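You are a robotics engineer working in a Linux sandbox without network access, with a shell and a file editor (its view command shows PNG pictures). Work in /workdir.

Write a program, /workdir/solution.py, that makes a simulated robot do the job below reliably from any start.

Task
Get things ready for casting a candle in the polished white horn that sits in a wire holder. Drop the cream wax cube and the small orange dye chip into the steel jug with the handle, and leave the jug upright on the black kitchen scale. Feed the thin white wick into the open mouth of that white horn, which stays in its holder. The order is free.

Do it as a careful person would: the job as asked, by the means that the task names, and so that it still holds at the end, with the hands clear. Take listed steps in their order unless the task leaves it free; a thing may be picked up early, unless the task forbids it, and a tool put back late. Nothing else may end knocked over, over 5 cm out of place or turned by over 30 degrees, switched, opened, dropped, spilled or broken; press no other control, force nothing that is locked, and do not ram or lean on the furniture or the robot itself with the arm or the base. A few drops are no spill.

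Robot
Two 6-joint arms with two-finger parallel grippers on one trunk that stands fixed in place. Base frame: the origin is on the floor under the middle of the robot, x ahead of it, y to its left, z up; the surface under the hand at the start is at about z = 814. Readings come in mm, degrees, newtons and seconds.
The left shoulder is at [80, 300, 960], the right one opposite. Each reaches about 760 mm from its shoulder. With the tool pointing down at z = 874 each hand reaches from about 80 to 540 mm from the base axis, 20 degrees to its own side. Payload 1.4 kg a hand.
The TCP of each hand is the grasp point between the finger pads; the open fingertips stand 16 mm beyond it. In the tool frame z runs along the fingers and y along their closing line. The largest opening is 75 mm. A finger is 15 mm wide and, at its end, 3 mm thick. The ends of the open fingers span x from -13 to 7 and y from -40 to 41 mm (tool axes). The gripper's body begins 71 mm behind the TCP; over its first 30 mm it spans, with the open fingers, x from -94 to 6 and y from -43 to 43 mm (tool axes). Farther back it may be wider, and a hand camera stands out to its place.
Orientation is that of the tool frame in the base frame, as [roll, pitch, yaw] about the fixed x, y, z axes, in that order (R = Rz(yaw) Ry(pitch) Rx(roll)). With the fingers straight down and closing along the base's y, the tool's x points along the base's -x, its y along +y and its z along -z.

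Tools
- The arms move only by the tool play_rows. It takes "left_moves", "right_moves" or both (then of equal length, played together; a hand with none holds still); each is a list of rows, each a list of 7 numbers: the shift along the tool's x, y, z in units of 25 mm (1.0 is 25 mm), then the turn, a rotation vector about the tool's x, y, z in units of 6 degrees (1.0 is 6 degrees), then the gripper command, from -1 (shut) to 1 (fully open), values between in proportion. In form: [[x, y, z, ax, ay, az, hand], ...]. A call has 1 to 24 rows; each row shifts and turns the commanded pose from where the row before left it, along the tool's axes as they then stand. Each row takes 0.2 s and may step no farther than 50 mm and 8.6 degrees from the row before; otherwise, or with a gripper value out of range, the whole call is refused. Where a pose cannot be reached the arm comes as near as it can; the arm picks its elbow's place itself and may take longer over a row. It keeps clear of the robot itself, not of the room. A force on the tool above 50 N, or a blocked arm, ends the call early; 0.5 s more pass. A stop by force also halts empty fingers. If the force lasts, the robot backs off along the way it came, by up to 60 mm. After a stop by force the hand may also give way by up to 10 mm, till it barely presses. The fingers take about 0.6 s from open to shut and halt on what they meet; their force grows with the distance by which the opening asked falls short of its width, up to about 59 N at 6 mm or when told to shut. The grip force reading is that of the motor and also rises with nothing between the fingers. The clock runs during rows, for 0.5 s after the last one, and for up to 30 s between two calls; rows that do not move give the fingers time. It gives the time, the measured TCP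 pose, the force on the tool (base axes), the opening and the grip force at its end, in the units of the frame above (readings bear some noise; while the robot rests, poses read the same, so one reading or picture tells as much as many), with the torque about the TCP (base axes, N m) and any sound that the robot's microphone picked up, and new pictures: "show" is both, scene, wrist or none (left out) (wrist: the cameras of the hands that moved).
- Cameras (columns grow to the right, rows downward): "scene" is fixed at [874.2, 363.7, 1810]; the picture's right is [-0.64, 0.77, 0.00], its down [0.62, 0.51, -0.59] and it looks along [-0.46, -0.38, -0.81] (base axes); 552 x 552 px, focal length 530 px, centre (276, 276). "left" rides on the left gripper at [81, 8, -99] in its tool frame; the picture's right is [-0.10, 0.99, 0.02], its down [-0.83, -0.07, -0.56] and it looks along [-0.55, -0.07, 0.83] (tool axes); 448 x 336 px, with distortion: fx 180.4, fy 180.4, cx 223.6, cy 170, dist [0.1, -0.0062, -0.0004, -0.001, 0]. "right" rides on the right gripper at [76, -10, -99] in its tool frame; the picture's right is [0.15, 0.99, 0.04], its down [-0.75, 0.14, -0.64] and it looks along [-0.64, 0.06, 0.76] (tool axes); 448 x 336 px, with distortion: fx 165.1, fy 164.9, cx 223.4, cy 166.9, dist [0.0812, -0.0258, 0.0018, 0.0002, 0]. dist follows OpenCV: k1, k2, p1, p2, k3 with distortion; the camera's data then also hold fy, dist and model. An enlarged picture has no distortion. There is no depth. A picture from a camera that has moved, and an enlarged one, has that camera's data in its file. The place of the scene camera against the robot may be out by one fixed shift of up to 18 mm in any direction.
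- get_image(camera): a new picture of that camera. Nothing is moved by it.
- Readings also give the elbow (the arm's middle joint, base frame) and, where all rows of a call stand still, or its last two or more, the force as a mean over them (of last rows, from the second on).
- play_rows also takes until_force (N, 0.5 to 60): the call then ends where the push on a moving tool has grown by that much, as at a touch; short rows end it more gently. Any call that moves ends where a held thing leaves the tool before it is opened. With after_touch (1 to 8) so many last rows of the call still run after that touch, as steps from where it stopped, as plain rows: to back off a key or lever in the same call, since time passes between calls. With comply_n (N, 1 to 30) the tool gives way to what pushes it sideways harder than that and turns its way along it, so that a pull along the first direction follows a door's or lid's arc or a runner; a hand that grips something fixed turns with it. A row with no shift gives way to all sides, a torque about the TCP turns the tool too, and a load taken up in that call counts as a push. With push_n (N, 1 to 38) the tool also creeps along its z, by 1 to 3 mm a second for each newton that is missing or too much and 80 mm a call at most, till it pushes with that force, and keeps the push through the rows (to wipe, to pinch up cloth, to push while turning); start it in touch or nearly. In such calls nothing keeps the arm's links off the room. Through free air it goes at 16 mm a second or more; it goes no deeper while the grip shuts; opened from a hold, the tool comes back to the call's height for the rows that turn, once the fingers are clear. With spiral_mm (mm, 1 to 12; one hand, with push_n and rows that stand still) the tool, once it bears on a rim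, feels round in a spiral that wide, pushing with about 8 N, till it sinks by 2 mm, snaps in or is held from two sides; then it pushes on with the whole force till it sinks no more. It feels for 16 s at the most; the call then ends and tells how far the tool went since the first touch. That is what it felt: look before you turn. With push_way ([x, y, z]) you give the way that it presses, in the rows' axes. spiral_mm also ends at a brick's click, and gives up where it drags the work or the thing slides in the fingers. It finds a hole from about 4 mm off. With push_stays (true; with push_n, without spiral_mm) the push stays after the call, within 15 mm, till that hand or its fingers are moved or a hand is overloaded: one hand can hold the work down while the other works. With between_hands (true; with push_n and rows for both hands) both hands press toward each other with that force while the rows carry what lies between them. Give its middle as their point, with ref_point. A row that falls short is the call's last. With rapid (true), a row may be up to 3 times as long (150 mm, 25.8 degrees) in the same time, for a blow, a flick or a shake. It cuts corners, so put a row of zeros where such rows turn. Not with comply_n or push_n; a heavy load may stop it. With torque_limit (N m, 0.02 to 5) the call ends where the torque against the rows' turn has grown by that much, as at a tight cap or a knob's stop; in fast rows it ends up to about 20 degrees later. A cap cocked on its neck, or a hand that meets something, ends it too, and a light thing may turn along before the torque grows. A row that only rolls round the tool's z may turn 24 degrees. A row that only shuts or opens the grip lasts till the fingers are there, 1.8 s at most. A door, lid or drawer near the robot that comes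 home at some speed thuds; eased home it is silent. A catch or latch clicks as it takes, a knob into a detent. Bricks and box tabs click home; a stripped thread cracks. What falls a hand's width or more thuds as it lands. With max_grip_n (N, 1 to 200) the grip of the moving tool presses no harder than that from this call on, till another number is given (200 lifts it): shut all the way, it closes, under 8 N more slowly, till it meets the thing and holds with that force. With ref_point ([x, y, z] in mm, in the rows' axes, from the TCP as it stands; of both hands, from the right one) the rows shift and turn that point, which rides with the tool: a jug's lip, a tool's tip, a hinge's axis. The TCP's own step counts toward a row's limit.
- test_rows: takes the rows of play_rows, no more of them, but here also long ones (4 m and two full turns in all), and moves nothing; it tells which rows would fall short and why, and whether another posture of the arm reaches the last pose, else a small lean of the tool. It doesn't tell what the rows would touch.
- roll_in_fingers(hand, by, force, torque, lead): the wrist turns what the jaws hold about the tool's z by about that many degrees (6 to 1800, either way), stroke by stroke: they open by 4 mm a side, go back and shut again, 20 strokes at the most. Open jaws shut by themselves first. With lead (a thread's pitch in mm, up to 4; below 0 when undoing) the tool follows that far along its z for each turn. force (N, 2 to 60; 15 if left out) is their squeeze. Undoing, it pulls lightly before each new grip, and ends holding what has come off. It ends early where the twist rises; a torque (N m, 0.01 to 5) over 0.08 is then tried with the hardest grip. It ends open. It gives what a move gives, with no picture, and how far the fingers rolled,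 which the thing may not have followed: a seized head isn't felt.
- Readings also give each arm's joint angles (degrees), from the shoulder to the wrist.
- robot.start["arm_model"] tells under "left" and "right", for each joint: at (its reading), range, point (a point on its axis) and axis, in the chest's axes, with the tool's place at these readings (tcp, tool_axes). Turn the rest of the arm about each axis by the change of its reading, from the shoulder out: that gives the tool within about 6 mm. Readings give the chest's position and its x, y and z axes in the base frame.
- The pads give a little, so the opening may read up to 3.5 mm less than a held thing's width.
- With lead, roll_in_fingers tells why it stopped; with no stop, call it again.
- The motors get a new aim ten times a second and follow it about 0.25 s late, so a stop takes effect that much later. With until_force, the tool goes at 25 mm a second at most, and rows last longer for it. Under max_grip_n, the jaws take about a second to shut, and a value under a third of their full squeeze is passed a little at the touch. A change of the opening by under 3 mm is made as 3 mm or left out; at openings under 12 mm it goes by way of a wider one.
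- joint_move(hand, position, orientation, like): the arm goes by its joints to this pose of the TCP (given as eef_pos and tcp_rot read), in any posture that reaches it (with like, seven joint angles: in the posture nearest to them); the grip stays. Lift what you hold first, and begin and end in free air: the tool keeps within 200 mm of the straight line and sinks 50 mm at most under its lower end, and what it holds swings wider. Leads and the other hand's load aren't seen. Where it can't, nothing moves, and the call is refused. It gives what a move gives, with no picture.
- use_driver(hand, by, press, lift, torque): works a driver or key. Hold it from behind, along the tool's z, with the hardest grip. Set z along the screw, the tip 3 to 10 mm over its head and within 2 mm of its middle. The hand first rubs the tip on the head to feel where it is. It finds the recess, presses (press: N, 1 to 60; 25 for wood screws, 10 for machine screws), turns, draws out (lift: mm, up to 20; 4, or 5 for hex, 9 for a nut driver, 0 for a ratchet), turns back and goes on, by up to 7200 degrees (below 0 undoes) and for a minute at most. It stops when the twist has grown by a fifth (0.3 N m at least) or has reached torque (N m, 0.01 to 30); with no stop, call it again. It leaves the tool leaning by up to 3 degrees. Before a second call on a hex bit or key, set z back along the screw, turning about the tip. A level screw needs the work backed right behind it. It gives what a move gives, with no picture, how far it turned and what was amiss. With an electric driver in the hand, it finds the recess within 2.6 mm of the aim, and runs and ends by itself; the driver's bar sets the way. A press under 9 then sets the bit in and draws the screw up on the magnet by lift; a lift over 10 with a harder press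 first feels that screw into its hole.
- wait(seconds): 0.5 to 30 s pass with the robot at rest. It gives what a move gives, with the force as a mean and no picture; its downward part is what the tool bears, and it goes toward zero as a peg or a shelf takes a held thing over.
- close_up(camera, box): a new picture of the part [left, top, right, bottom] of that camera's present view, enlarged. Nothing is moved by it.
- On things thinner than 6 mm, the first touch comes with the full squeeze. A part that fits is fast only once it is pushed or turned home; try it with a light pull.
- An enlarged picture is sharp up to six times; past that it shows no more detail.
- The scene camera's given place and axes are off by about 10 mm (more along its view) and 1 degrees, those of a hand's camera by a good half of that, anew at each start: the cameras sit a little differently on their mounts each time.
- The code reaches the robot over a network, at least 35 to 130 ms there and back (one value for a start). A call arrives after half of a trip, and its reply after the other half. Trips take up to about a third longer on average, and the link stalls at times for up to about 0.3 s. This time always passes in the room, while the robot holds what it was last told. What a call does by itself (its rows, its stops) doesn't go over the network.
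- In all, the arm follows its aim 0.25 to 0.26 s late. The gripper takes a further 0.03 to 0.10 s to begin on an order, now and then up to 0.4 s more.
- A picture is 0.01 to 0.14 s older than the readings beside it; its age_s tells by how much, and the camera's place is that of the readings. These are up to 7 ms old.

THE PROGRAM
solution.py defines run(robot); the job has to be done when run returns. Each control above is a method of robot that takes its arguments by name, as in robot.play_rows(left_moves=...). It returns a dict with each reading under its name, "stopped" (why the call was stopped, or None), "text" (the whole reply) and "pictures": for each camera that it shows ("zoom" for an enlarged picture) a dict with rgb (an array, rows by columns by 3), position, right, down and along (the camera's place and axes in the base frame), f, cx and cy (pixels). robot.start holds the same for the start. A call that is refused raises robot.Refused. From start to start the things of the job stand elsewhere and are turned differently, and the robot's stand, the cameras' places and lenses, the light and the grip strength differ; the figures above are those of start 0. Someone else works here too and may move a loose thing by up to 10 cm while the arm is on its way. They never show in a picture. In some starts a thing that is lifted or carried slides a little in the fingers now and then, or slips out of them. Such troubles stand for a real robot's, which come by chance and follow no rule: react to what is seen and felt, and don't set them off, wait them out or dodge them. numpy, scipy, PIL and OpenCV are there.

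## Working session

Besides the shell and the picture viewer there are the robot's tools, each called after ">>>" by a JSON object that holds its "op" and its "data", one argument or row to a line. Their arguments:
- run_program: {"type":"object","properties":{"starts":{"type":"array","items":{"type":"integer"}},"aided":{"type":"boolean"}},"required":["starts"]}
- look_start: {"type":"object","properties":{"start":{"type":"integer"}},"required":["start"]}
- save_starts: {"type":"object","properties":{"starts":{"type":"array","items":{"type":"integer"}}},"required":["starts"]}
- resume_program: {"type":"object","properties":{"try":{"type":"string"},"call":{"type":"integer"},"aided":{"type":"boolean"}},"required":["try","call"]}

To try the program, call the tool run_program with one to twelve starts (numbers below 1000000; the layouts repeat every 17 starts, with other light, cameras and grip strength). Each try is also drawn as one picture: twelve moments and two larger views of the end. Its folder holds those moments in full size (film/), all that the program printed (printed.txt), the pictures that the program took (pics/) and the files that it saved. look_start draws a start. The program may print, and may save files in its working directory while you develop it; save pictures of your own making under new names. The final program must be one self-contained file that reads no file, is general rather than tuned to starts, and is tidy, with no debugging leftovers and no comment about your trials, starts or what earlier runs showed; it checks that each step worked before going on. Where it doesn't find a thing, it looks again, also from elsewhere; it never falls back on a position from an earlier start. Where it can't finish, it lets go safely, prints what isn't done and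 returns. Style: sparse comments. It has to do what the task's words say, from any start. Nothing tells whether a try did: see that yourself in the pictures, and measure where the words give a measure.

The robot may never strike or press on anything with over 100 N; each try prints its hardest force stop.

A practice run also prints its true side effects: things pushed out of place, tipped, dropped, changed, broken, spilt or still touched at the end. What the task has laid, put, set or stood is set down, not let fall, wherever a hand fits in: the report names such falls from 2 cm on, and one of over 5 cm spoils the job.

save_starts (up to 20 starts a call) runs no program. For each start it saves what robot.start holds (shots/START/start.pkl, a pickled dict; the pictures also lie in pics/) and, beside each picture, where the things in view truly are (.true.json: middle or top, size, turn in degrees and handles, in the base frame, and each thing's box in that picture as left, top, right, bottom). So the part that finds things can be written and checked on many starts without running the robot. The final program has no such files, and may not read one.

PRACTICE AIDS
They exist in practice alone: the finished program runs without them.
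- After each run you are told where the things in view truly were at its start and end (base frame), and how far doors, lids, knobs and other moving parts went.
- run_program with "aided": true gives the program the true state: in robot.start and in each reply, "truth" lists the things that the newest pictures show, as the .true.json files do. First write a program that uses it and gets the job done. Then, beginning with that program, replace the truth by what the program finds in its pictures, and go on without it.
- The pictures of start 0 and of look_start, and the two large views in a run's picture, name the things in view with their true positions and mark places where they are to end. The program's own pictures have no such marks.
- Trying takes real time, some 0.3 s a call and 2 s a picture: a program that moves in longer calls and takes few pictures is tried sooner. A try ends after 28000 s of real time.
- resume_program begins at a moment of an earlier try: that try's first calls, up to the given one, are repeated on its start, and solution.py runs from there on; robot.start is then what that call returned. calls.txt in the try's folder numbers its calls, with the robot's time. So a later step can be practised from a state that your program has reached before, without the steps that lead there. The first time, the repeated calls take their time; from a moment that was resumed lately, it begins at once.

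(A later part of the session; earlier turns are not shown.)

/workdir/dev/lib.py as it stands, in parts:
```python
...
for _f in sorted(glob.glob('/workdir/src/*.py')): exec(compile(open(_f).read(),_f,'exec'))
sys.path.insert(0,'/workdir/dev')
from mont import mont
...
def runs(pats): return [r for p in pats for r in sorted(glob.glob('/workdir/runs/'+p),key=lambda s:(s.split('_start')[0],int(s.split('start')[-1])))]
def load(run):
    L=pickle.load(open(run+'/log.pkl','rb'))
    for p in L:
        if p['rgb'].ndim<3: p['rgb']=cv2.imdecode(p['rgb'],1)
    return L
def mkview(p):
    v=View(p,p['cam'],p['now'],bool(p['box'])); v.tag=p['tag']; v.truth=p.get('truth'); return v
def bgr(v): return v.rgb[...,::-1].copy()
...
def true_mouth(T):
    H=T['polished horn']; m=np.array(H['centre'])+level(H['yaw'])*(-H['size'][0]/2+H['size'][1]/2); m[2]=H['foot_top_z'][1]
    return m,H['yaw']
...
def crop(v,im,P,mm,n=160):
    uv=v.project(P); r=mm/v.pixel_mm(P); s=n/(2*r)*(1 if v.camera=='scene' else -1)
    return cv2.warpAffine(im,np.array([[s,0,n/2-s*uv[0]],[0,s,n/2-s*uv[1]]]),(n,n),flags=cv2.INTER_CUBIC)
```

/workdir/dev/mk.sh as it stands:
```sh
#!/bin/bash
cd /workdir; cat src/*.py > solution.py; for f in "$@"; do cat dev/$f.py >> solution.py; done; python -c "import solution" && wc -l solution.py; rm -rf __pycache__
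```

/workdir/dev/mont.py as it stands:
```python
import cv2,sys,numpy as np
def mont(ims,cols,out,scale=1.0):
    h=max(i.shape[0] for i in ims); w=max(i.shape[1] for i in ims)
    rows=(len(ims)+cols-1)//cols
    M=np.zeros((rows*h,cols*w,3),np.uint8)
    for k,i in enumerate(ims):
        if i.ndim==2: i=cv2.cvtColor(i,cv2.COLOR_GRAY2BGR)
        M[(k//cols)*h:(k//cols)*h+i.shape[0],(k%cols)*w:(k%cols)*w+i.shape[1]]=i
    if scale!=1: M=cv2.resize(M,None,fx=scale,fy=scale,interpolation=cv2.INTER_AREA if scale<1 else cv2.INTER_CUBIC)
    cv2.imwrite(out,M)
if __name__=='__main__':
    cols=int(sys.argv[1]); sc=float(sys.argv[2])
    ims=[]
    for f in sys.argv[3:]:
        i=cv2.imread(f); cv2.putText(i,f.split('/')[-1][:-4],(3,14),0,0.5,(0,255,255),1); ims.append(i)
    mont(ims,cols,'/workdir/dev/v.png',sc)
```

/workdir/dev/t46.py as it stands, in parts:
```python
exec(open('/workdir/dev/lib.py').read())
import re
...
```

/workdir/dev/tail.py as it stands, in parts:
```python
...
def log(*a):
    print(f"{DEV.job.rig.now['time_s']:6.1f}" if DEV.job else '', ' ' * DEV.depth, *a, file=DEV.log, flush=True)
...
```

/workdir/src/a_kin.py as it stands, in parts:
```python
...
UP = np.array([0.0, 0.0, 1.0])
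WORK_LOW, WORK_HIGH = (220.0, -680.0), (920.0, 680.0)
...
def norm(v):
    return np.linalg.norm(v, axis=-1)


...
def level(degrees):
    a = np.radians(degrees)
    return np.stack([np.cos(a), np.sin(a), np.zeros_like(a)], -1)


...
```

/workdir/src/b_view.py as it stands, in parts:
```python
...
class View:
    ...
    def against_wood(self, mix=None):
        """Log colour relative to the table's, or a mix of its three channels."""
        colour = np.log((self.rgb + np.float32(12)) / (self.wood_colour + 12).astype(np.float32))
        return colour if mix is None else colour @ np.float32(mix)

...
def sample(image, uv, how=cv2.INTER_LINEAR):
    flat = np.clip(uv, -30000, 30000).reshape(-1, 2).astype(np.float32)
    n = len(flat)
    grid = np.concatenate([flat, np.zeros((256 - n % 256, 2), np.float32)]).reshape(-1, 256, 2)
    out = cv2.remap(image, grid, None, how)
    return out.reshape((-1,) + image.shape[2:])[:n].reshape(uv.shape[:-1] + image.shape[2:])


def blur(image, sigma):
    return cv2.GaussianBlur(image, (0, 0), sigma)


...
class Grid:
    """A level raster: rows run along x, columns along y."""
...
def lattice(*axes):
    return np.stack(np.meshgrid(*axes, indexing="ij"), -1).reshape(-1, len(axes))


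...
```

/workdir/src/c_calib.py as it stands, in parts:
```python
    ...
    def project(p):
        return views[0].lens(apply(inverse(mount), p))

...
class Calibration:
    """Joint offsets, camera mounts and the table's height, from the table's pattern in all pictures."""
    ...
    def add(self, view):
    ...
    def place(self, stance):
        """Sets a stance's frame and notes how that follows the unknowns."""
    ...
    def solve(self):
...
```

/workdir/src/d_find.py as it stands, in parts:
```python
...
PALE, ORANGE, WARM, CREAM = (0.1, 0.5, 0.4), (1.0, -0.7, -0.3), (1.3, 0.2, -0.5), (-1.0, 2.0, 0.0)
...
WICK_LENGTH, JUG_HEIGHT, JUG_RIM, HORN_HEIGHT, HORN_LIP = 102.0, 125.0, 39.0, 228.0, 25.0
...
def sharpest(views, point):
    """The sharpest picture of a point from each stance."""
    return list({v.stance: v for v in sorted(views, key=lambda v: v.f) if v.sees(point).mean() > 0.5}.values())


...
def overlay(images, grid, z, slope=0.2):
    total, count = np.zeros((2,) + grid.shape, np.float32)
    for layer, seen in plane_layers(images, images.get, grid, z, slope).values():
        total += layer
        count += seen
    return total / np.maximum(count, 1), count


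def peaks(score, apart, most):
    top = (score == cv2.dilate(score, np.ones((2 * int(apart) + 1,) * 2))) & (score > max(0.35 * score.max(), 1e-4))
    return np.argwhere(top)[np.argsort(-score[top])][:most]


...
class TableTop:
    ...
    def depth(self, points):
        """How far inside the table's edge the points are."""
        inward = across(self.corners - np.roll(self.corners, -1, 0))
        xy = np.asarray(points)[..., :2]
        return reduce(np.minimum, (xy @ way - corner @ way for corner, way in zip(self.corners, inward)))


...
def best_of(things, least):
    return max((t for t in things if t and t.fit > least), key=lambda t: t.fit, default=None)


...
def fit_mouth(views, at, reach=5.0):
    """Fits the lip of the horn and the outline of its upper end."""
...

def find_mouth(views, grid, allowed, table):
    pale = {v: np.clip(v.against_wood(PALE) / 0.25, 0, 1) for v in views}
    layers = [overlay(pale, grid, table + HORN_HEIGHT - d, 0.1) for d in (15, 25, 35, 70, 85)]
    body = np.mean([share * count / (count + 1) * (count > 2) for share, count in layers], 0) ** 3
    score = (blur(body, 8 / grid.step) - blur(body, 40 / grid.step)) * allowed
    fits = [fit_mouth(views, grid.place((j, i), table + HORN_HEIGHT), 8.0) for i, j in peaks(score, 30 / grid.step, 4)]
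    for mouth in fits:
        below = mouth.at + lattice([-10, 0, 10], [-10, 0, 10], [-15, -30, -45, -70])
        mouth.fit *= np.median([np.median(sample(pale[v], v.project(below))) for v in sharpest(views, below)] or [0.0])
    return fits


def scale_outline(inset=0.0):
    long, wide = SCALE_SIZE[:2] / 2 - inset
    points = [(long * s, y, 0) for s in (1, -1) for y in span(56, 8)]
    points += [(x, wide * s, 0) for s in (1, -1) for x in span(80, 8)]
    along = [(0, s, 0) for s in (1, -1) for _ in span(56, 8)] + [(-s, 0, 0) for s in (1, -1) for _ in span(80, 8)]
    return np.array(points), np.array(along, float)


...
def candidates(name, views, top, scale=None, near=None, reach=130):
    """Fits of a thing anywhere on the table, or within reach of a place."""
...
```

>>> {"op": "run_program", "data": {
  "starts": [170009,340026,340043,340060,340077,340094,340111,340128],
  "aided": true
}}

```text
start 170009: the program ran to its end; ended at 28 s after 36 calls; force stops 0; side effects: none; picture: runs/048_start170009/film.png
truly, at the start (base frame, mm): wax cube middle [529.0, -270.0, 798.0], turned -150.0 degrees; big wax jug middle [653.0, -99.0, 847.0], turned 60.0 degrees; dye chip middle [534.0, -218.0, 791.0], turned 137.0 degrees; kitchen scale pan top [452.0, -434.0, 803.0], turned -112.0 degrees; tabbed wick middle [607.0, -405.0, 836.0], turned -130.0 degrees; polished horn middle [793.0, -470.0, 920.0], turned -22.0 degrees; kitchen scale middle [437.0, -428.0, 795.0], turned -112.0 degrees; kitchen scale tare button middle [344.0, -445.0, 804.0], slid to -0.0 (shut 0.0, open 2.0); slotted wick bar middle [581.0, -472.0, 789.0], turned -127.0 degrees; oil bottle cap middle [682.0, -315.0, 919.0], turned -168.0 degrees; linseed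 oil bottle middle [682.0, -315.0, 855.0], turned -168.0 degrees; slotted wick bar middle [507.0, -561.0, 789.0], turned -132.0 degrees; lighter safety slide middle [585.0, -528.0, 807.0], slid to -0.0 (shut 0.0, open 6.0); long lighter middle [559.0, -559.0, 796.0], turned -130.0 degrees; lighter button middle [568.0, -548.0, 809.0], slid to -0.0 (shut 0.0, open 6.0); candle snuffer middle [626.0, -582.0, 803.0], turned -137.0 degrees
truly, at the end (base frame, mm): wax cube middle [529.0, -270.0, 798.0], turned -150.0 degrees; big wax jug middle [653.0, -99.0, 847.0], turned 60.0 degrees; dye chip middle [534.0, -218.0, 791.0], turned 137.0 degrees; kitchen scale pan top [452.0, -434.0, 803.0], turned -112.0 degrees; tabbed wick middle [607.0, -405.0, 836.0], turned -130.0 degrees; polished horn middle [793.0, -470.0, 920.0], turned -22.0 degrees; kitchen scale tare button middle [344.0, -445.0, 804.0], slid to -0.0 (shut 0.0, open 2.0); kitchen scale middle [437.0, -428.0, 795.0], turned -112.0 degrees; oil bottle cap middle [682.0, -315.0, 919.0], turned -168.0 degrees; slotted wick bar middle [581.0, -472.0, 789.0], turned -127.0 degrees; slotted wick bar middle [507.0, -561.0, 789.0], turned -132.0 degrees; lighter button middle [568.0, -548.0, 809.0], slid to -0.0 (shut 0.0, open 6.0); lighter safety slide middle [585.0, -528.0, 807.0], slid to -0.0 (shut 0.0, open 6.0); linseed oil bottle middle [682.0, -315.0, 855.0], turned -168.0 degrees; long lighter middle [559.0, -559.0, 796.0], turned -130.0 degrees; cow horn middle [125.0, -646.0, 804.0], turned -143.0 degrees
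truly, parts that move: kitchen scale tare button slides from 0 (shut) to 2 (open) mm: -0 at the start, -0 to -0 on the way, -0 at the end; lighter safety slide slides from 0 (shut) to 6 (open) mm: -0 at the start, -0 to -0 on the way, -0 at the end; lighter button slides from 0 (shut) to 6 (open) mm: -0 at the start, -0 to -0 on the way, -0 at the end
Not done, or not confirmed: wick into the horn, wax cube into the jug, dye chip into the jug, jug onto the scale.

start 340026: the program ran to its end; ended at 21 s after 34 calls; force stops 0; side effects: none; picture: runs/048_start340026/film.png
truly, at the start (base frame, mm): wax cube middle [529.0, -270.0, 798.0], turned -150.0 degrees; big wax jug middle [653.0, -99.0, 847.0], turned 60.0 degrees; dye chip middle [534.0, -218.0, 791.0], turned 137.0 degrees; kitchen scale pan top [452.0, -434.0, 803.0], turned -112.0 degrees; tabbed wick middle [607.0, -405.0, 836.0], turned -130.0 degrees; polished horn middle [793.0, -470.0, 920.0], turned -22.0 degrees; kitchen scale middle [437.0, -428.0, 795.0], turned -112.0 degrees; kitchen scale tare button middle [344.0, -445.0, 804.0], slid to -0.0 (shut 0.0, open 2.0); slotted wick bar middle [581.0, -472.0, 789.0], turned -127.0 degrees; oil bottle cap middle [682.0, -315.0, 919.0], turned -168.0 degrees; linseed oil bottle middle [682.0, -315.0, 855.0], turned -168.0 degrees; slotted wick bar middle [507.0, -561.0, 789.0], turned -132.0 degrees; lighter safety slide middle [585.0, -528.0, 807.0], slid to -0.0 (shut 0.0, open 6.0); long lighter middle [559.0, -559.0, 796.0], turned -130.0 degrees; lighter button middle [568.0, -548.0, 809.0], slid to -0.0 (shut 0.0, open 6.0); candle snuffer middle [626.0, -582.0, 803.0], turned -137.0 degrees
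truly, at the end (base frame, mm): wax cube middle [529.0, -270.0, 798.0], turned -150.0 degrees; big wax jug middle [653.0, -99.0, 847.0], turned 60.0 degrees; dye chip middle [534.0, -218.0, 791.0], turned 137.0 degrees; kitchen scale pan top [452.0, -434.0, 803.0], turned -112.0 degrees; tabbed wick middle [607.0, -405.0, 836.0], turned -130.0 degrees; polished horn middle [793.0, -470.0, 920.0], turned -22.0 degrees; kitchen scale tare button middle [344.0, -445.0, 804.0], slid to -0.0 (shut 0.0, open 2.0); kitchen scale middle [437.0, -428.0, 795.0], turned -112.0 degrees; oil bottle cap middle [682.0, -315.0, 919.0], turned -168.0 degrees; slotted wick bar middle [581.0, -472.0, 789.0], turned -127.0 degrees; slotted wick bar middle [507.0, -561.0, 789.0], turned -132.0 degrees; lighter button middle [568.0, -548.0, 809.0], slid to -0.0 (shut 0.0, open 6.0); lighter safety slide middle [585.0, -528.0, 807.0], slid to -0.0 (shut 0.0, open 6.0); linseed oil bottle middle [682.0, -315.0, 855.0], turned -168.0 degrees; long lighter middle [559.0, -559.0, 796.0], turned -130.0 degrees; cow horn middle [125.0, -646.0, 804.0], turned -143.0 degrees
truly, parts that move: kitchen scale tare button slides from 0 (shut) to 2 (open) mm: -0 at the start, -0 to -0 on the way, -0 at the end; lighter safety slide slides from 0 (shut) to 6 (open) mm: -0 at the start, -0 to -0 on the way, -0 at the end; lighter button slides from 0 (shut) to 6 (open) mm: -0 at the start, -0 to -0 on the way, -0 at the end
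Not done, or not confirmed: wick into the horn, wax cube into the jug, dye chip into the jug, jug onto the scale.

start 340043: the program ran to its end; ended at 20 s after 34 calls; force stops 0; side effects: none; picture: runs/048_start340043/film.png
truly, at the start (base frame, mm): wax cube middle [529.0, -270.0, 798.0], turned -150.0 degrees; big wax jug middle [653.0, -99.0, 847.0], turned 60.0 degrees; dye chip middle [534.0, -218.0, 791.0], turned 137.0 degrees; kitchen scale pan top [452.0, -434.0, 803.0], turned -112.0 degrees; tabbed wick middle [607.0, -405.0, 836.0], turned -130.0 degrees; polished horn middle [793.0, -470.0, 920.0], turned -22.0 degrees; kitchen scale middle [437.0, -428.0, 795.0], turned -112.0 degrees; kitchen scale tare button middle [344.0, -445.0, 804.0], slid to -0.0 (shut 0.0, open 2.0); slotted wick bar middle [581.0, -472.0, 789.0], turned -127.0 degrees; oil bottle cap middle [682.0, -315.0, 919.0], turned -168.0 degrees; linseed oil bottle middle [682.0, -315.0, 855.0], turned -168.0 degrees; slotted wick bar middle [507.0, -561.0, 789.0], turned -132.0 degrees; lighter safety slide middle [585.0, -528.0, 807.0], slid to -0.0 (shut 0.0, open 6.0); long lighter middle [559.0, -559.0, 796.0], turned -130.0 degrees; lighter button middle [568.0, -548.0, 809.0], slid to -0.0 (shut 0.0, open 6.0); candle snuffer middle [626.0, -582.0, 803.0], turned -137.0 degrees
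truly, at the end (base frame, mm): wax cube middle [529.0, -270.0, 798.0], turned -150.0 degrees; big wax jug middle [653.0, -99.0, 847.0], turned 60.0 degrees; dye chip middle [534.0, -218.0, 791.0], turned 137.0 degrees; kitchen scale pan top [452.0, -434.0, 803.0], turned -112.0 degrees; tabbed wick middle [607.0, -405.0, 836.0], turned -130.0 degrees; polished horn middle [793.0, -470.0, 920.0], turned -22.0 degrees; kitchen scale tare button middle [344.0, -445.0, 804.0], slid to -0.0 (shut 0.0, open 2.0); kitchen scale middle [437.0, -428.0, 795.0], turned -112.0 degrees; oil bottle cap middle [682.0, -315.0, 919.0], turned -168.0 degrees; slotted wick bar middle [581.0, -472.0, 789.0], turned -127.0 degrees; slotted wick bar middle [507.0, -561.0, 789.0], turned -132.0 degrees; lighter button middle [568.0, -548.0, 809.0], slid to -0.0 (shut 0.0, open 6.0); lighter safety slide middle [585.0, -528.0, 807.0], slid to -0.0 (shut 0.0, open 6.0); linseed oil bottle middle [682.0, -315.0, 855.0], turned -168.0 degrees; long lighter middle [559.0, -559.0, 796.0], turned -130.0 degrees; cow horn middle [125.0, -646.0, 804.0], turned -143.0 degrees
truly, parts that move: kitchen scale tare button slides from 0 (shut) to 2 (open) mm: -0 at the start, -0 to -0 on the way, -0 at the end; lighter safety slide slides from 0 (shut) to 6 (open) mm: -0 at the start, -0 to -0 on the way, -0 at the end; lighter button slides from 0 (shut) to 6 (open) mm: -0 at the start, -0 to -0 on the way, -0 at the end
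Not done, or not confirmed: wick into the horn, wax cube into the jug, dye chip into the jug, jug onto the scale.

start 340060: the program ran to its end; ended at 22 s after 34 calls; force stops 0; side effects: none; picture: runs/048_start340060/film.png
truly, at the start (base frame, mm): wax cube middle [529.0, -270.0, 798.0], turned -150.0 degrees; big wax jug middle [653.0, -99.0, 847.0], turned 60.0 degrees; dye chip middle [534.0, -218.0, 791.0], turned 137.0 degrees; kitchen scale pan top [452.0, -434.0, 803.0], turned -112.0 degrees; tabbed wick middle [607.0, -405.0, 836.0], turned -130.0 degrees; polished horn middle [793.0, -470.0, 920.0], turned -22.0 degrees; kitchen scale middle [437.0, -428.0, 795.0], turned -112.0 degrees; kitchen scale tare button middle [344.0, -445.0, 804.0], slid to -0.0 (shut 0.0, open 2.0); slotted wick bar middle [581.0, -472.0, 789.0], turned -127.0 degrees; oil bottle cap middle [682.0, -315.0, 919.0], turned -168.0 degrees; linseed oil bottle middle [682.0, -315.0, 855.0], turned -168.0 degrees; slotted wick bar middle [507.0, -561.0, 789.0], turned -132.0 degrees; lighter safety slide middle [585.0, -528.0, 807.0], slid to -0.0 (shut 0.0, open 6.0); long lighter middle [559.0, -559.0, 796.0], turned -130.0 degrees; lighter button middle [568.0, -548.0, 809.0], slid to -0.0 (shut 0.0, open 6.0); candle snuffer middle [626.0, -582.0, 803.0], turned -137.0 degrees
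truly, at the end (base frame, mm): wax cube middle [529.0, -270.0, 798.0], turned -150.0 degrees; big wax jug middle [653.0, -99.0, 847.0], turned 60.0 degrees; dye chip middle [534.0, -218.0, 791.0], turned 137.0 degrees; kitchen scale pan top [452.0, -434.0, 803.0], turned -112.0 degrees; tabbed wick middle [607.0, -405.0, 836.0], turned -130.0 degrees; polished horn middle [793.0, -470.0, 920.0], turned -22.0 degrees; kitchen scale tare button middle [344.0, -445.0, 804.0], slid to -0.0 (shut 0.0, open 2.0); kitchen scale middle [437.0, -428.0, 795.0], turned -112.0 degrees; oil bottle cap middle [682.0, -315.0, 919.0], turned -168.0 degrees; slotted wick bar middle [581.0, -472.0, 789.0], turned -127.0 degrees; slotted wick bar middle [507.0, -561.0, 789.0], turned -132.0 degrees; lighter button middle [568.0, -548.0, 809.0], slid to -0.0 (shut 0.0, open 6.0); lighter safety slide middle [585.0, -528.0, 807.0], slid to -0.0 (shut 0.0, open 6.0); linseed oil bottle middle [682.0, -315.0, 855.0], turned -168.0 degrees; long lighter middle [559.0, -559.0, 796.0], turned -130.0 degrees; cow horn middle [125.0, -646.0, 804.0], turned -143.0 degrees
truly, parts that move: kitchen scale tare button slides from 0 (shut) to 2 (open) mm: -0 at the start, -0 to -0 on the way, -0 at the end; lighter safety slide slides from 0 (shut) to 6 (open) mm: -0 at the start, -0 to -0 on the way, -0 at the end; lighter button slides from 0 (shut) to 6 (open) mm: -0 at the start, -0 to -0 on the way, -0 at the end
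Not done, or not confirmed: wick into the horn, wax cube into the jug, dye chip into the jug, jug onto the scale.

start 340077: the program ran to its end; ended at 24 s after 34 calls; force stops 0; side effects: none; picture: runs/048_start340077/film.png
truly, at the start (base frame, mm): wax cube middle [529.0, -270.0, 798.0], turned -150.0 degrees; big wax jug middle [653.0, -99.0, 847.0], turned 60.0 degrees; dye chip middle [534.0, -218.0, 791.0], turned 137.0 degrees; kitchen scale pan top [452.0, -434.0, 803.0], turned -112.0 degrees; tabbed wick middle [607.0, -405.0, 836.0], turned -130.0 degrees; polished horn middle [793.0, -470.0, 920.0], turned -22.0 degrees; kitchen scale middle [437.0, -428.0, 795.0], turned -112.0 degrees; kitchen scale tare button middle [344.0, -445.0, 804.0], slid to -0.0 (shut 0.0, open 2.0); slotted wick bar middle [581.0, -472.0, 789.0], turned -127.0 degrees; oil bottle cap middle [682.0, -315.0, 919.0], turned -168.0 degrees; linseed oil bottle middle [682.0, -315.0, 855.0], turned -168.0 degrees; slotted wick bar middle [507.0, -561.0, 789.0], turned -132.0 degrees; lighter safety slide middle [585.0, -528.0, 807.0], slid to -0.0 (shut 0.0, open 6.0); long lighter middle [559.0, -559.0, 796.0], turned -130.0 degrees; lighter button middle [568.0, -548.0, 809.0], slid to -0.0 (shut 0.0, open 6.0); candle snuffer middle [626.0, -582.0, 803.0], turned -137.0 degrees
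truly, at the end (base frame, mm): wax cube middle [529.0, -270.0, 798.0], turned -150.0 degrees; big wax jug middle [653.0, -99.0, 847.0], turned 60.0 degrees; dye chip middle [534.0, -218.0, 791.0], turned 137.0 degrees; kitchen scale pan top [452.0, -434.0, 803.0], turned -112.0 degrees; tabbed wick middle [607.0, -405.0, 836.0], turned -130.0 degrees; polished horn middle [793.0, -470.0, 920.0], turned -22.0 degrees; kitchen scale tare button middle [344.0, -445.0, 804.0], slid to -0.0 (shut 0.0, open 2.0); kitchen scale middle [437.0, -428.0, 795.0], turned -112.0 degrees; oil bottle cap middle [682.0, -315.0, 919.0], turned -168.0 degrees; slotted wick bar middle [581.0, -472.0, 789.0], turned -127.0 degrees; slotted wick bar middle [507.0, -561.0, 789.0], turned -132.0 degrees; lighter button middle [568.0, -548.0, 809.0], slid to -0.0 (shut 0.0, open 6.0); lighter safety slide middle [585.0, -528.0, 807.0], slid to -0.0 (shut 0.0, open 6.0); linseed oil bottle middle [682.0, -315.0, 855.0], turned -168.0 degrees; long lighter middle [559.0, -559.0, 796.0], turned -130.0 degrees; cow horn middle [125.0, -646.0, 804.0], turned -143.0 degrees
truly, parts that move: kitchen scale tare button slides from 0 (shut) to 2 (open) mm: -0 at the start, -0 to -0 on the way, -0 at the end; lighter safety slide slides from 0 (shut) to 6 (open) mm: -0 at the start, -0 to -0 on the way, -0 at the end; lighter button slides from 0 (shut) to 6 (open) mm: -0 at the start, -0 to -0 on the way, -0 at the end
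Not done, or not confirmed: wick into the horn, wax cube into the jug, dye chip into the jug, jug onto the scale.

start 340094: the program ran to its end; ended at 21 s after 34 calls; force stops 0; side effects: none; picture: runs/048_start340094/film.png
truly, at the start (base frame, mm): wax cube middle [529.0, -270.0, 798.0], turned -150.0 degrees; big wax jug middle [653.0, -99.0, 847.0], turned 60.0 degrees; dye chip middle [534.0, -218.0, 791.0], turned 137.0 degrees; kitchen scale pan top [452.0, -434.0, 803.0], turned -112.0 degrees; tabbed wick middle [607.0, -405.0, 836.0], turned -130.0 degrees; polished horn middle [793.0, -470.0, 920.0], turned -22.0 degrees; kitchen scale middle [437.0, -428.0, 795.0], turned -112.0 degrees; kitchen scale tare button middle [344.0, -445.0, 804.0], slid to -0.0 (shut 0.0, open 2.0); slotted wick bar middle [581.0, -472.0, 789.0], turned -127.0 degrees; oil bottle cap middle [682.0, -315.0, 919.0], turned -168.0 degrees; linseed oil bottle middle [682.0, -315.0, 855.0], turned -168.0 degrees; slotted wick bar middle [507.0, -561.0, 789.0], turned -132.0 degrees; lighter safety slide middle [585.0, -528.0, 807.0], slid to -0.0 (shut 0.0, open 6.0); long lighter middle [559.0, -559.0, 796.0], turned -130.0 degrees; lighter button middle [568.0, -548.0, 809.0], slid to -0.0 (shut 0.0, open 6.0); candle snuffer middle [626.0, -582.0, 803.0], turned -137.0 degrees
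truly, at the end (base frame, mm): wax cube middle [529.0, -270.0, 798.0], turned -150.0 degrees; big wax jug middle [653.0, -99.0, 847.0], turned 60.0 degrees; dye chip middle [534.0, -218.0, 791.0], turned 137.0 degrees; kitchen scale pan top [452.0, -434.0, 803.0], turned -112.0 degrees; tabbed wick middle [607.0, -405.0, 836.0], turned -130.0 degrees; polished horn middle [793.0, -470.0, 920.0], turned -22.0 degrees; kitchen scale tare button middle [344.0, -445.0, 804.0], slid to -0.0 (shut 0.0, open 2.0); kitchen scale middle [437.0, -428.0, 795.0], turned -112.0 degrees; oil bottle cap middle [682.0, -315.0, 919.0], turned -168.0 degrees; slotted wick bar middle [581.0, -472.0, 789.0], turned -127.0 degrees; slotted wick bar middle [507.0, -561.0, 789.0], turned -132.0 degrees; lighter button middle [568.0, -548.0, 809.0], slid to -0.0 (shut 0.0, open 6.0); lighter safety slide middle [585.0, -528.0, 807.0], slid to -0.0 (shut 0.0, open 6.0); linseed oil bottle middle [682.0, -315.0, 855.0], turned -168.0 degrees; long lighter middle [559.0, -559.0, 796.0], turned -130.0 degrees; cow horn middle [125.0, -646.0, 804.0], turned -143.0 degrees
truly, parts that move: kitchen scale tare button slides from 0 (shut) to 2 (open) mm: -0 at the start, -0 to -0 on the way, -0 at the end; lighter safety slide slides from 0 (shut) to 6 (open) mm: -0 at the start, -0 to -0 on the way, -0 at the end; lighter button slides from 0 (shut) to 6 (open) mm: -0 at the start, -0 to -0 on the way, -0 at the end
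Not done, or not confirmed: wick into the horn, wax cube into the jug, dye chip into the jug, jug onto the scale.

start 340111: the program ran to its end; ended at 22 s after 34 calls; force stops 0; side effects: none; picture: runs/048_start340111/film.png
truly, at the start (base frame, mm): wax cube middle [529.0, -270.0, 798.0], turned -150.0 degrees; big wax jug middle [653.0, -99.0, 847.0], turned 60.0 degrees; dye chip middle [534.0, -218.0, 791.0], turned 137.0 degrees; kitchen scale pan top [452.0, -434.0, 803.0], turned -112.0 degrees; tabbed wick middle [607.0, -405.0, 836.0], turned -130.0 degrees; polished horn middle [793.0, -470.0, 920.0], turned -22.0 degrees; kitchen scale middle [437.0, -428.0, 795.0], turned -112.0 degrees; kitchen scale tare button middle [344.0, -445.0, 804.0], slid to -0.0 (shut 0.0, open 2.0); slotted wick bar middle [581.0, -472.0, 789.0], turned -127.0 degrees; oil bottle cap middle [682.0, -315.0, 919.0], turned -168.0 degrees; linseed oil bottle middle [682.0, -315.0, 855.0], turned -168.0 degrees; slotted wick bar middle [507.0, -561.0, 789.0], turned -132.0 degrees; lighter safety slide middle [585.0, -528.0, 807.0], slid to -0.0 (shut 0.0, open 6.0); long lighter middle [559.0, -559.0, 796.0], turned -130.0 degrees; lighter button middle [568.0, -548.0, 809.0], slid to -0.0 (shut 0.0, open 6.0); candle snuffer middle [626.0, -582.0, 803.0], turned -137.0 degrees
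truly, at the end (base frame, mm): wax cube middle [529.0, -270.0, 798.0], turned -150.0 degrees; big wax jug middle [653.0, -99.0, 847.0], turned 60.0 degrees; dye chip middle [534.0, -218.0, 791.0], turned 137.0 degrees; kitchen scale pan top [452.0, -434.0, 803.0], turned -112.0 degrees; tabbed wick middle [607.0, -405.0, 836.0], turned -130.0 degrees; polished horn middle [793.0, -470.0, 920.0], turned -22.0 degrees; kitchen scale tare button middle [344.0, -445.0, 804.0], slid to -0.0 (shut 0.0, open 2.0); kitchen scale middle [437.0, -428.0, 795.0], turned -112.0 degrees; oil bottle cap middle [682.0, -315.0, 919.0], turned -168.0 degrees; slotted wick bar middle [581.0, -472.0, 789.0], turned -127.0 degrees; slotted wick bar middle [507.0, -561.0, 789.0], turned -132.0 degrees; lighter button middle [568.0, -548.0, 809.0], slid to -0.0 (shut 0.0, open 6.0); lighter safety slide middle [585.0, -528.0, 807.0], slid to -0.0 (shut 0.0, open 6.0); linseed oil bottle middle [682.0, -315.0, 855.0], turned -168.0 degrees; long lighter middle [559.0, -559.0, 796.0], turned -130.0 degrees; cow horn middle [125.0, -646.0, 804.0], turned -143.0 degrees
truly, parts that move: kitchen scale tare button slides from 0 (shut) to 2 (open) mm: -0 at the start, -0 to -0 on the way, -0 at the end; lighter safety slide slides from 0 (shut) to 6 (open) mm: -0 at the start, -0 to -0 on the way, -0 at the end; lighter button slides from 0 (shut) to 6 (open) mm: -0 at the start, -0 to -0 on the way, -0 at the end
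Not done, or not confirmed: wick into the horn, wax cube into the jug, dye chip into the jug, jug onto the scale.

start 340128: the program ran to its end; ended at 24 s after 34 calls; force stops 0; side effects: none; picture: runs/048_start340128/film.png
truly, at the start (base frame, mm): wax cube middle [529.0, -270.0, 798.0], turned -150.0 degrees; big wax jug middle [653.0, -99.0, 847.0], turned 60.0 degrees; dye chip middle [534.0, -218.0, 791.0], turned 137.0 degrees; kitchen scale pan top [452.0, -434.0, 803.0], turned -112.0 degrees; tabbed wick middle [607.0, -405.0, 836.0], turned -130.0 degrees; polished horn middle [793.0, -470.0, 920.0], turned -22.0 degrees; kitchen scale middle [437.0, -428.0, 795.0], turned -112.0 degrees; kitchen scale tare button middle [344.0, -445.0, 804.0], slid to -0.0 (shut 0.0, open 2.0); slotted wick bar middle [581.0, -472.0, 789.0], turned -127.0 degrees; oil bottle cap middle [682.0, -315.0, 919.0], turned -168.0 degrees; linseed oil bottle middle [682.0, -315.0, 855.0], turned -168.0 degrees; slotted wick bar middle [507.0, -561.0, 789.0], turned -132.0 degrees; lighter safety slide middle [585.0, -528.0, 807.0], slid to -0.0 (shut 0.0, open 6.0); long lighter middle [559.0, -559.0, 796.0], turned -130.0 degrees; lighter button middle [568.0, -548.0, 809.0], slid to -0.0 (shut 0.0, open 6.0); candle snuffer middle [626.0, -582.0, 803.0], turned -137.0 degrees
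truly, at the end (base frame, mm): wax cube middle [529.0, -270.0, 798.0], turned -150.0 degrees; big wax jug middle [653.0, -99.0, 847.0], turned 60.0 degrees; dye chip middle [534.0, -218.0, 791.0], turned 137.0 degrees; kitchen scale pan top [452.0, -434.0, 803.0], turned -112.0 degrees; tabbed wick middle [607.0, -405.0, 836.0], turned -130.0 degrees; polished horn middle [793.0, -470.0, 920.0], turned -22.0 degrees; kitchen scale tare button middle [344.0, -445.0, 804.0], slid to -0.0 (shut 0.0, open 2.0); kitchen scale middle [437.0, -428.0, 795.0], turned -112.0 degrees; oil bottle cap middle [682.0, -315.0, 919.0], turned -168.0 degrees; slotted wick bar middle [581.0, -472.0, 789.0], turned -127.0 degrees; slotted wick bar middle [507.0, -561.0, 789.0], turned -132.0 degrees; lighter button middle [568.0, -548.0, 809.0], slid to -0.0 (shut 0.0, open 6.0); lighter safety slide middle [585.0, -528.0, 807.0], slid to -0.0 (shut 0.0, open 6.0); linseed oil bottle middle [682.0, -315.0, 855.0], turned -168.0 degrees; long lighter middle [559.0, -559.0, 796.0], turned -130.0 degrees; cow horn middle [125.0, -646.0, 804.0], turned -143.0 degrees
truly, parts that move: kitchen scale tare button slides from 0 (shut) to 2 (open) mm: -0 at the start, -0 to -0 on the way, -0 at the end; lighter safety slide slides from 0 (shut) to 6 (open) mm: -0 at the start, -0 to -0 on the way, -0 at the end; lighter button slides from 0 (shut) to 6 (open) mm: -0 at the start, -0 to -0 on the way, -0 at the end
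Not done, or not confirmed: wick into the horn, wax cube into the jug, dye chip into the jug, jug onto the scale.
```

```bash
cd /workdir && bash dev/mk.sh; for r in runs/048_*; do echo == ${r#*start}; grep "solve\|horn" $r/log.txt | cut -c9-165; grep "cands" $r/log.txt | grep -v horn | sed 's/.*cands \([a-z]*\).*\] fit \([0-9.]*\) err \(\[[^]]*\]\).*|.*/\1 \2 \3/; s/.*cands \([a-z]*\).*\] fit \([0-9.]*\) err \(\[[^]]*\]\).*/\1 \2 \3/' | tr '\n' ';'; echo; done; grep -n "WORK_LOW" src/*.py | head -2
```

```text
1983 solution.py
== 170009
solve 438 table 784.1 [786.0, 810.0] L [ 0.5  0.2 -0.2 -2.   2.1  3.6] R [-0.5  0.1 -0.2 -0.3 -1.7  0.3]
cands horn 28 [ 759.3 -441.9  992.4] fit 0.23 err [ 41.4  -2.3 -16.6] | [ 909.9 -289.2 1014.2] fit 0.05 err [192.  150.5   5.2]
refit horn 30 pic 33 [ 758.9 -441.6  992.4] fit 0.38 err [ 41.   -2.  -16.6]
jug 0.61 [ 2.   1.2 -1.3];scale 0.70 [ 0.1  0.8 -1.9];wick 0.94 [ 2.2 -0.2 -0.9];wax 0.81 [ 1.9 -0.9 -1.9];dye 0.67 [ 2.8  0.2 -2.6];
== 340026
solve 404 table 783.1 [786.0, 810.0] L [ 0.4  0.1 -0.1 -2.1  2.1  4.2] R [-0.8 -0.1 -0.4 -0.1 -1.6 -0.2]
cands horn 28 [ 725.8 -444.7 1004.9] fit 0.43 err [ 7.9 -5.  -4.1] | [ 731.7 -680.5 1014.8] fit 0.08 err [  13.8 -240.8    5.8]
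jug 0.65 [ 5.5 -1.1 -3.2];scale 0.70 [-1.3 -2.6 -2.9];wick 0.93 [ 3.  -4.2 -1.9];wax 0.87 [ 2.3 -3.9 -3.1];dye 0.64 [ 3.7 -3.  -3.5];
== 340043
solve 591 table 783.9 [786.0, 810.0] L [ 0.4  0.3  0.1 -2.3  2.1  4.2] R [-0.6 -0.  -0.3 -0.2 -1.6 -0.2]
cands horn 28 [ 721.3 -440.2 1006.3] fit 0.46 err [ 3.4 -0.6 -2.7] | [ 763.6 -441.1  992.4] fit 0.21 err [ 45.7  -1.4 -16.6]
jug 0.60 [ 3.3  1.3 -2.2];scale 0.67 [-1.   0.9 -2.1];wick 0.90 [ 2.2 -1.  -1.1];wax 0.77 [ 2.  -1.4 -2.1];dye 0.72 [ 2.9 -0.3 -2.7];
== 340060
solve 586 table 785.0 [786.0, 810.0] L [ 0.4  0.1 -0.1 -2.1  2.1  3.9] R [-0.7  0.3 -0.3 -0.3 -1.6  0.8]
cands horn 28 [ 719.2 -440.3 1006.6] fit 0.43 err [ 1.3 -0.6 -2.4] | [ 738.1 -678.7 1014.1] fit 0.09 err [  20.2 -239.     5.1]
jug 0.61 [ 2.5  0.9 -1.3];scale 0.69 [-1.   0.5 -1. ];wick 0.91 [ 1.  -0.2  0. ];wax 0.80 [ 1.3 -1.1 -1. ];dye 0.70 [ 2.5 -0.3 -1.5];
== 340077
solve 584 table 785.1 [786.0, 810.0] L [ 0.7  0.3 -0.1 -2.2  2.1  3.6] R [-0.6  0.3 -0.2 -0.4 -1.6 -0.7]
cands horn 28 [ 723.4 -439.7 1007.2] fit 0.49 err [ 5.5 -0.  -1.8] | [ 510.2 -602.7 1015.3] fit 0.05 err [-207.7 -163.     6.3]
jug 0.66 [ 5.   2.5 -1. ];scale 0.72 [ 2.3  1.1 -0.9];wick 0.89 [5.  1.  0.1];wax 0.81 [ 4.1  0.1 -0.9];dye 0.62 [ 5.3  1.  -1.3];
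== 340094
solve 657 table 786.2 [786.0, 810.0] L [ 0.3 -0.1 -0.1 -1.9  2.   3.8] R [-0.4 -0.1 -0.3 -0.1 -1.6  0.1]
cands horn 28 [ 718.6 -438.  1007.7] fit 0.41 err [ 0.7  1.7 -1.3] | [ 756.5 -439.   994.6] fit 0.23 err [ 38.6   0.7 -14.4]
jug 0.63 [-0.5  2.1 -0.3];scale 0.66 [-2.   2.2  0.2];wick 0.93 [-0.5  1.8  1.2];wax 0.82 [-0.5  0.1  0.1];dye 0.70 [ 0.5  0.8 -0.5];
== 340111
solve 755 table 784.8 [786.0, 810.0] L [ 0.5  0.3 -0.  -2.3  2.1  4.1] R [-0.7  0.3 -0.1 -0.6 -1.6  0.5]
cands horn 28 [ 720.8 -441.9 1007.3] fit 0.49 err [ 2.9 -2.3 -1.7] | [ 760.4 -443.1  993.9] fit 0.23 err [ 42.5  -3.5 -15.1]
jug 0.62 [ 5.1  0.2 -1.3];scale 0.70 [ 0.5  0.7 -1.2];wick 0.84 [ 3.8 -1.8 -0.2];wax 0.81 [ 3.5 -2.1 -1.2];dye 0.66 [ 4.6 -1.1 -1.8];
== 340128
solve 525 table 783.9 [786.0, 810.0] L [ 0.4  0.4 -0.1 -2.2  2.1  3.3] R [-0.7  0.  -0.4 -0.  -1.7 -0. ]
cands horn 28 [ 722.8 -441.8 1005.1] fit 0.48 err [ 4.9 -2.2 -3.9] | [ 729.6 -292.  1001.6] fit 0.09 err [ 11.7 147.6  -7.4]
jug 0.63 [ 2.9  1.2 -2.4];scale 0.69 [-2.6 -0.2 -2.1];wick 0.92 [ 1.  -1.  -1.1];wax 0.82 [ 0.5 -1.5 -2.3];dye 0.68 [ 1.6 -0.6 -2.6];
src/a_kin.py:16:WORK_LOW, WORK_HIGH = (220.0, -680.0), (920.0, 680.0)
src/c_calib.py:129:        self.grid = Grid(WORK_LOW, WORK_HIGH, 1.5)
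```

```bash
cd /workdir && python - <<'E'
import sys; sys.path.insert(0,'/workdir/dev'); from ed import *
ed('src/d_find.py','''    fits = [fit_mouth(views, grid.place((j, i), table + HORN_HEIGHT), 8.0) for i, j in peaks(score, 30 / grid.step, 4)]
    for mouth in fits:
        below = mouth.at + lattice([-10, 0, 10], [-10, 0, 10], [-15, -30, -45, -70])
        mouth.fit *= np.median([np.median(sample(pale[v], v.project(below))) for v in sharpest(views, below)] or [0.0])
    return fits
''','''
    def fit_at(place):
        mouth = fit_mouth(views, np.r_[place[:2], table + HORN_HEIGHT], 8.0)
        below = mouth.at + lattice([-10, 0, 10], [-10, 0, 10], [-15, -30, -45, -70])
        mouth.fit *= np.median([np.median(sample(pale[v], v.project(below))) for v in sharpest(views, below)] or [0.0])
        return mouth

    fits = [fit_at(grid.place((j, i), table)) for i, j in peaks(score, 30 / grid.step, 4)]
    fits.sort(key=lambda mouth: -mouth.fit)
    for first in fits[:1]:  # seen along its bend, the horn's lower body can pass for the mouth
        fits[0] = best_of([first, *map(fit_at, first.at + 32 * level(np.arange(0.0, 360, 45)))], -np.inf)
    return fits
''')
E
cat > dev/t47.py <<'E'
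exec(open('/workdir/dev/lib.py').read())
new=find_mouth
src=open('/tmp/src_bak_047/d_find.py').read(); exec(src[src.index('def find_mouth'):src.index('def scale_outline')]); old=find_mouth
for run in runs(sys.argv[1:]):
    if not os.path.exists(run+'/log.pkl'): continue
    L=load(run)
    st=dict(L[0]['now'],pictures={p['cam']:p for p in L[:3]}); cal=Calibration(st)
    V=[mkview(p) for p in L[3:31]]
    for v in V: cal.add(v)
    cal.solve(); top=TableTop(V,cal.table); m,_=true_mouth(V[-1].truth)
    line=run[14:].ljust(16)
    for f in (old,new):
        find_mouth=f; t0=time.process_time()
        F=sorted(candidates('horn',V,top),key=lambda t:-t.fit)
        line+=' | %.2f e%4.1f %.1fs'%(F[0].fit,norm((F[0].at-m)[:2]),time.process_time()-t0)
    pale={v:np.clip(v.against_wood(PALE)/0.25,0,1) for v in V}; bad=0; hit=[]
    for r in (12,20,32,45):
        n=0
        for p in m+r*level(np.arange(0.,360,45)):
            t=fit_mouth(V,np.r_[p[:2],top.z+HORN_HEIGHT],8.0); below=t.at+lattice([-10,0,10],[-10,0,10],[-15,-30,-45,-70])
            t.fit*=np.median([np.median(sample(pale[v],v.project(below))) for v in sharpest(V,below)] or [0.])
            if norm((t.at-F[0].at)[:2])>8: bad=max(bad,t.fit)
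            else: n+=1
        hit.append(n)
    print(line,'| false %.2f'%bad,hit,flush=True)
E
python dev/t47.py '048_*' '045_*' '026_*' '018_*' > /tmp/a.txt 2>&1 &
python dev/t47.py '021_*' '029_start100*' '014_*' > /tmp/b.txt 2>&1; wait; cat /tmp/a.txt /tmp/b.txt
```

```text
048_start170009  | 0.23 e41.5 0.8s | 0.55 e 2.4 1.6s | false 0.31 [8, 8, 4, 2]
048_start340026  | 0.43 e 9.4 0.8s | 0.43 e 9.4 1.7s | false 0.21 [8, 8, 4, 0]
048_start340043  | 0.46 e 3.4 1.0s | 0.46 e 3.4 1.8s | false 0.26 [8, 8, 5, 1]
048_start340060  | 0.43 e 1.4 0.8s | 0.43 e 1.4 1.5s | false 0.28 [8, 8, 6, 0]
048_start340077  | 0.49 e 5.5 0.8s | 0.49 e 5.5 1.7s | false 0.27 [8, 8, 6, 0]
048_start340094  | 0.41 e 1.8 0.8s | 0.41 e 1.8 1.7s | false 0.29 [8, 8, 5, 0]
048_start340111  | 0.49 e 3.6 0.9s | 0.49 e 3.6 1.7s | false 0.27 [8, 8, 5, 0]
048_start340128  | 0.48 e 5.4 0.8s | 0.48 e 5.4 1.7s | false 0.26 [8, 8, 5, 1]
045_start6801    | 0.33 e 3.6 0.8s | 0.33 e 3.6 1.7s | false 0.24 [8, 8, 4, 0]
045_start6803    | 0.34 e 2.4 1.0s | 0.34 e 2.4 2.3s | false 0.13 [8, 8, 4, 0]
026_start9114    | 0.42 e 3.5 0.8s | 0.42 e 3.5 1.8s | false 0.16 [8, 8, 5, 0]
026_start96996   | 0.47 e 5.1 0.9s | 0.47 e 5.1 1.7s | false 0.22 [8, 8, 7, 1]
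026_start441012  | 0.13 e516.7 0.9s | 0.15 e516.0 1.5s | false 0.45 [0, 0, 0, 0]
018_start6       | 0.36 e 1.9 1.0s | 0.36 e 1.9 1.9s | false 0.15 [8, 8, 5, 0]
018_start20      | 0.34 e 1.2 0.9s | 0.34 e 1.2 2.1s | false 0.16 [8, 8, 7, 0]
018_start34      | 0.33 e 2.2 1.1s | 0.33 e 2.2 2.2s | false 0.15 [8, 8, 5, 0]
018_start35      | 0.33 e 3.8 0.8s | 0.33 e 3.8 1.6s | false 0.17 [8, 8, 7, 0]
018_start47      | 0.38 e 2.7 1.0s | 0.38 e 2.7 2.0s | false 0.15 [8, 8, 6, 1]
018_start51      | 0.33 e 2.5 0.9s | 0.33 e 2.5 2.1s | false 0.14 [8, 8, 3, 0]
018_start55      | 0.41 e 5.6 0.9s | 0.41 e 5.6 2.0s | false 0.19 [8, 7, 5, 2]
Traceback (most recent call last):
  File "/workdir/dev/t47.py", line 10, in <module>
    cal.solve(); top=TableTop(V,cal.table); m,_=true_mouth(V[-1].truth)
                                                ~~~~~~~~~~^^^^^^^^^^^^^
  File "<string>", line 26, in true_mouth
KeyError: 'polished horn'
```

```bash
cd /workdir && grep "solve\|cands horn\|==" runs/026_start441012/log.txt | cut -c1-150 | head -12; grep "solve\|cands horn" runs/029_start441012/log.txt | cut -c1-150 | head -4; python - <<'E'
exec(open('/workdir/dev/lib.py').read())
L=load('/workdir/runs/026_start441012')
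st=dict(L[0]['now'],pictures={p['cam']:p for p in L[:3]}); cal=Calibration(st)
V=[mkview(p) for p in L[3:31]]
for v in V: cal.add(v)
cal.solve(); top=TableTop(V,cal.table); m,_=true_mouth(V[-1].truth); print(m,top.z,top.depth(m),top.corners.max(0))
S=sharpest(V,m-[[0,0,0],[0,0,20]])
ims=[crop(v,bgr(v),m-40*UP,110,150) for v in S]+[crop(v,(np.clip(v.against_wood(PALE)/0.25,0,1)*255*(v.free>0)).astype(np.uint8),m-40*UP,110,150) for v in S]
mont(ims,len(S),'/workdir/dev/v.png')
grid=Grid(WORK_LOW,WORK_HIGH,2.0); pale={v:np.clip(v.against_wood(PALE)/0.25,0,1) for v in V}
layers=[overlay(pale,grid,top.z+HORN_HEIGHT-d,0.1) for d in (15,25,35,70,85)]
body=np.mean([s*c/(c+1)*(c>2) for s,c in layers],0)**3
score=(blur(body,4)-blur(body,20))*(top.depth(grid.xy)>0)
for i,j in peaks(score,15,9): print(grid.place((j,i),0),score[i,j].round(3),layers[1][1][i,j])
E
```

```text
   3.2  == survey call 1 pic 3
  20.5  solve 452 table 792.2 [793.0, 818.0] L [-0.1  0.4 -0.1  1.2 -0.3  1.5] R [-0.1  0.2 -0.2 -0.8  0.8 -0.4]
  20.5  cands horn 28 [ 675.6  440.7 1010.1] fit 0.13 err [ 21.8 516.2 -10.9] | [ 328.3 -384.2 1026.4] fit 0.08 err [-325.5 -308.6    5.4]
  20.5  == wax cube call 35 pic 32
  57.5  == dye chip call 57 pic 43
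  85.1  == jug call 80 pic 54
 104.8  == back call 98 pic 63
 112.7  == survey call 103 pic 63
 130.6  cands horn 28 [ 656.8  -75.9 1018.7] fit 0.41 err [ 3.  -0.4 -2.3] | [ 360.5 -275.5 1016.4] fit 0.12 err [-293.3 -199.9   -4.6]
 130.6  == wick call 136 pic 91
 178.8  == jug call 164 pic 102
 208.2  == back call 185 pic 111
  20.4  solve 440 table 792.7 None L [-0.   0.4 -0.1  1.2 -0.4  1.5] R [-0.   0.4 -0.2 -0.9  0.8 -0.4]
  20.4  cands horn 28 [ 659.   -75.7 1018.6] fit 0.38 | [ 675.1  440.1 1010.4] fit 0.12
[ 653.8  -75.6 1021. ] 792.1663232777228 374.03243110125663 [1172. 1020.]
[ 896. -142.    0.] 0.255 7.0
[684. 436.   0.] 0.22 6.0
[ 824. -294.    0.] 0.209 4.0
[ 332. -398.    0.] 0.208 5.0
[640. -70.   0.] 0.202 7.0
[690. -82.   0.] 0.199 7.0
[ 350. -594.    0.] 0.191 3.0
[664. 678.   0.] 0.183 3.0
[ 670. -466.    0.] 0.175 9.0
```

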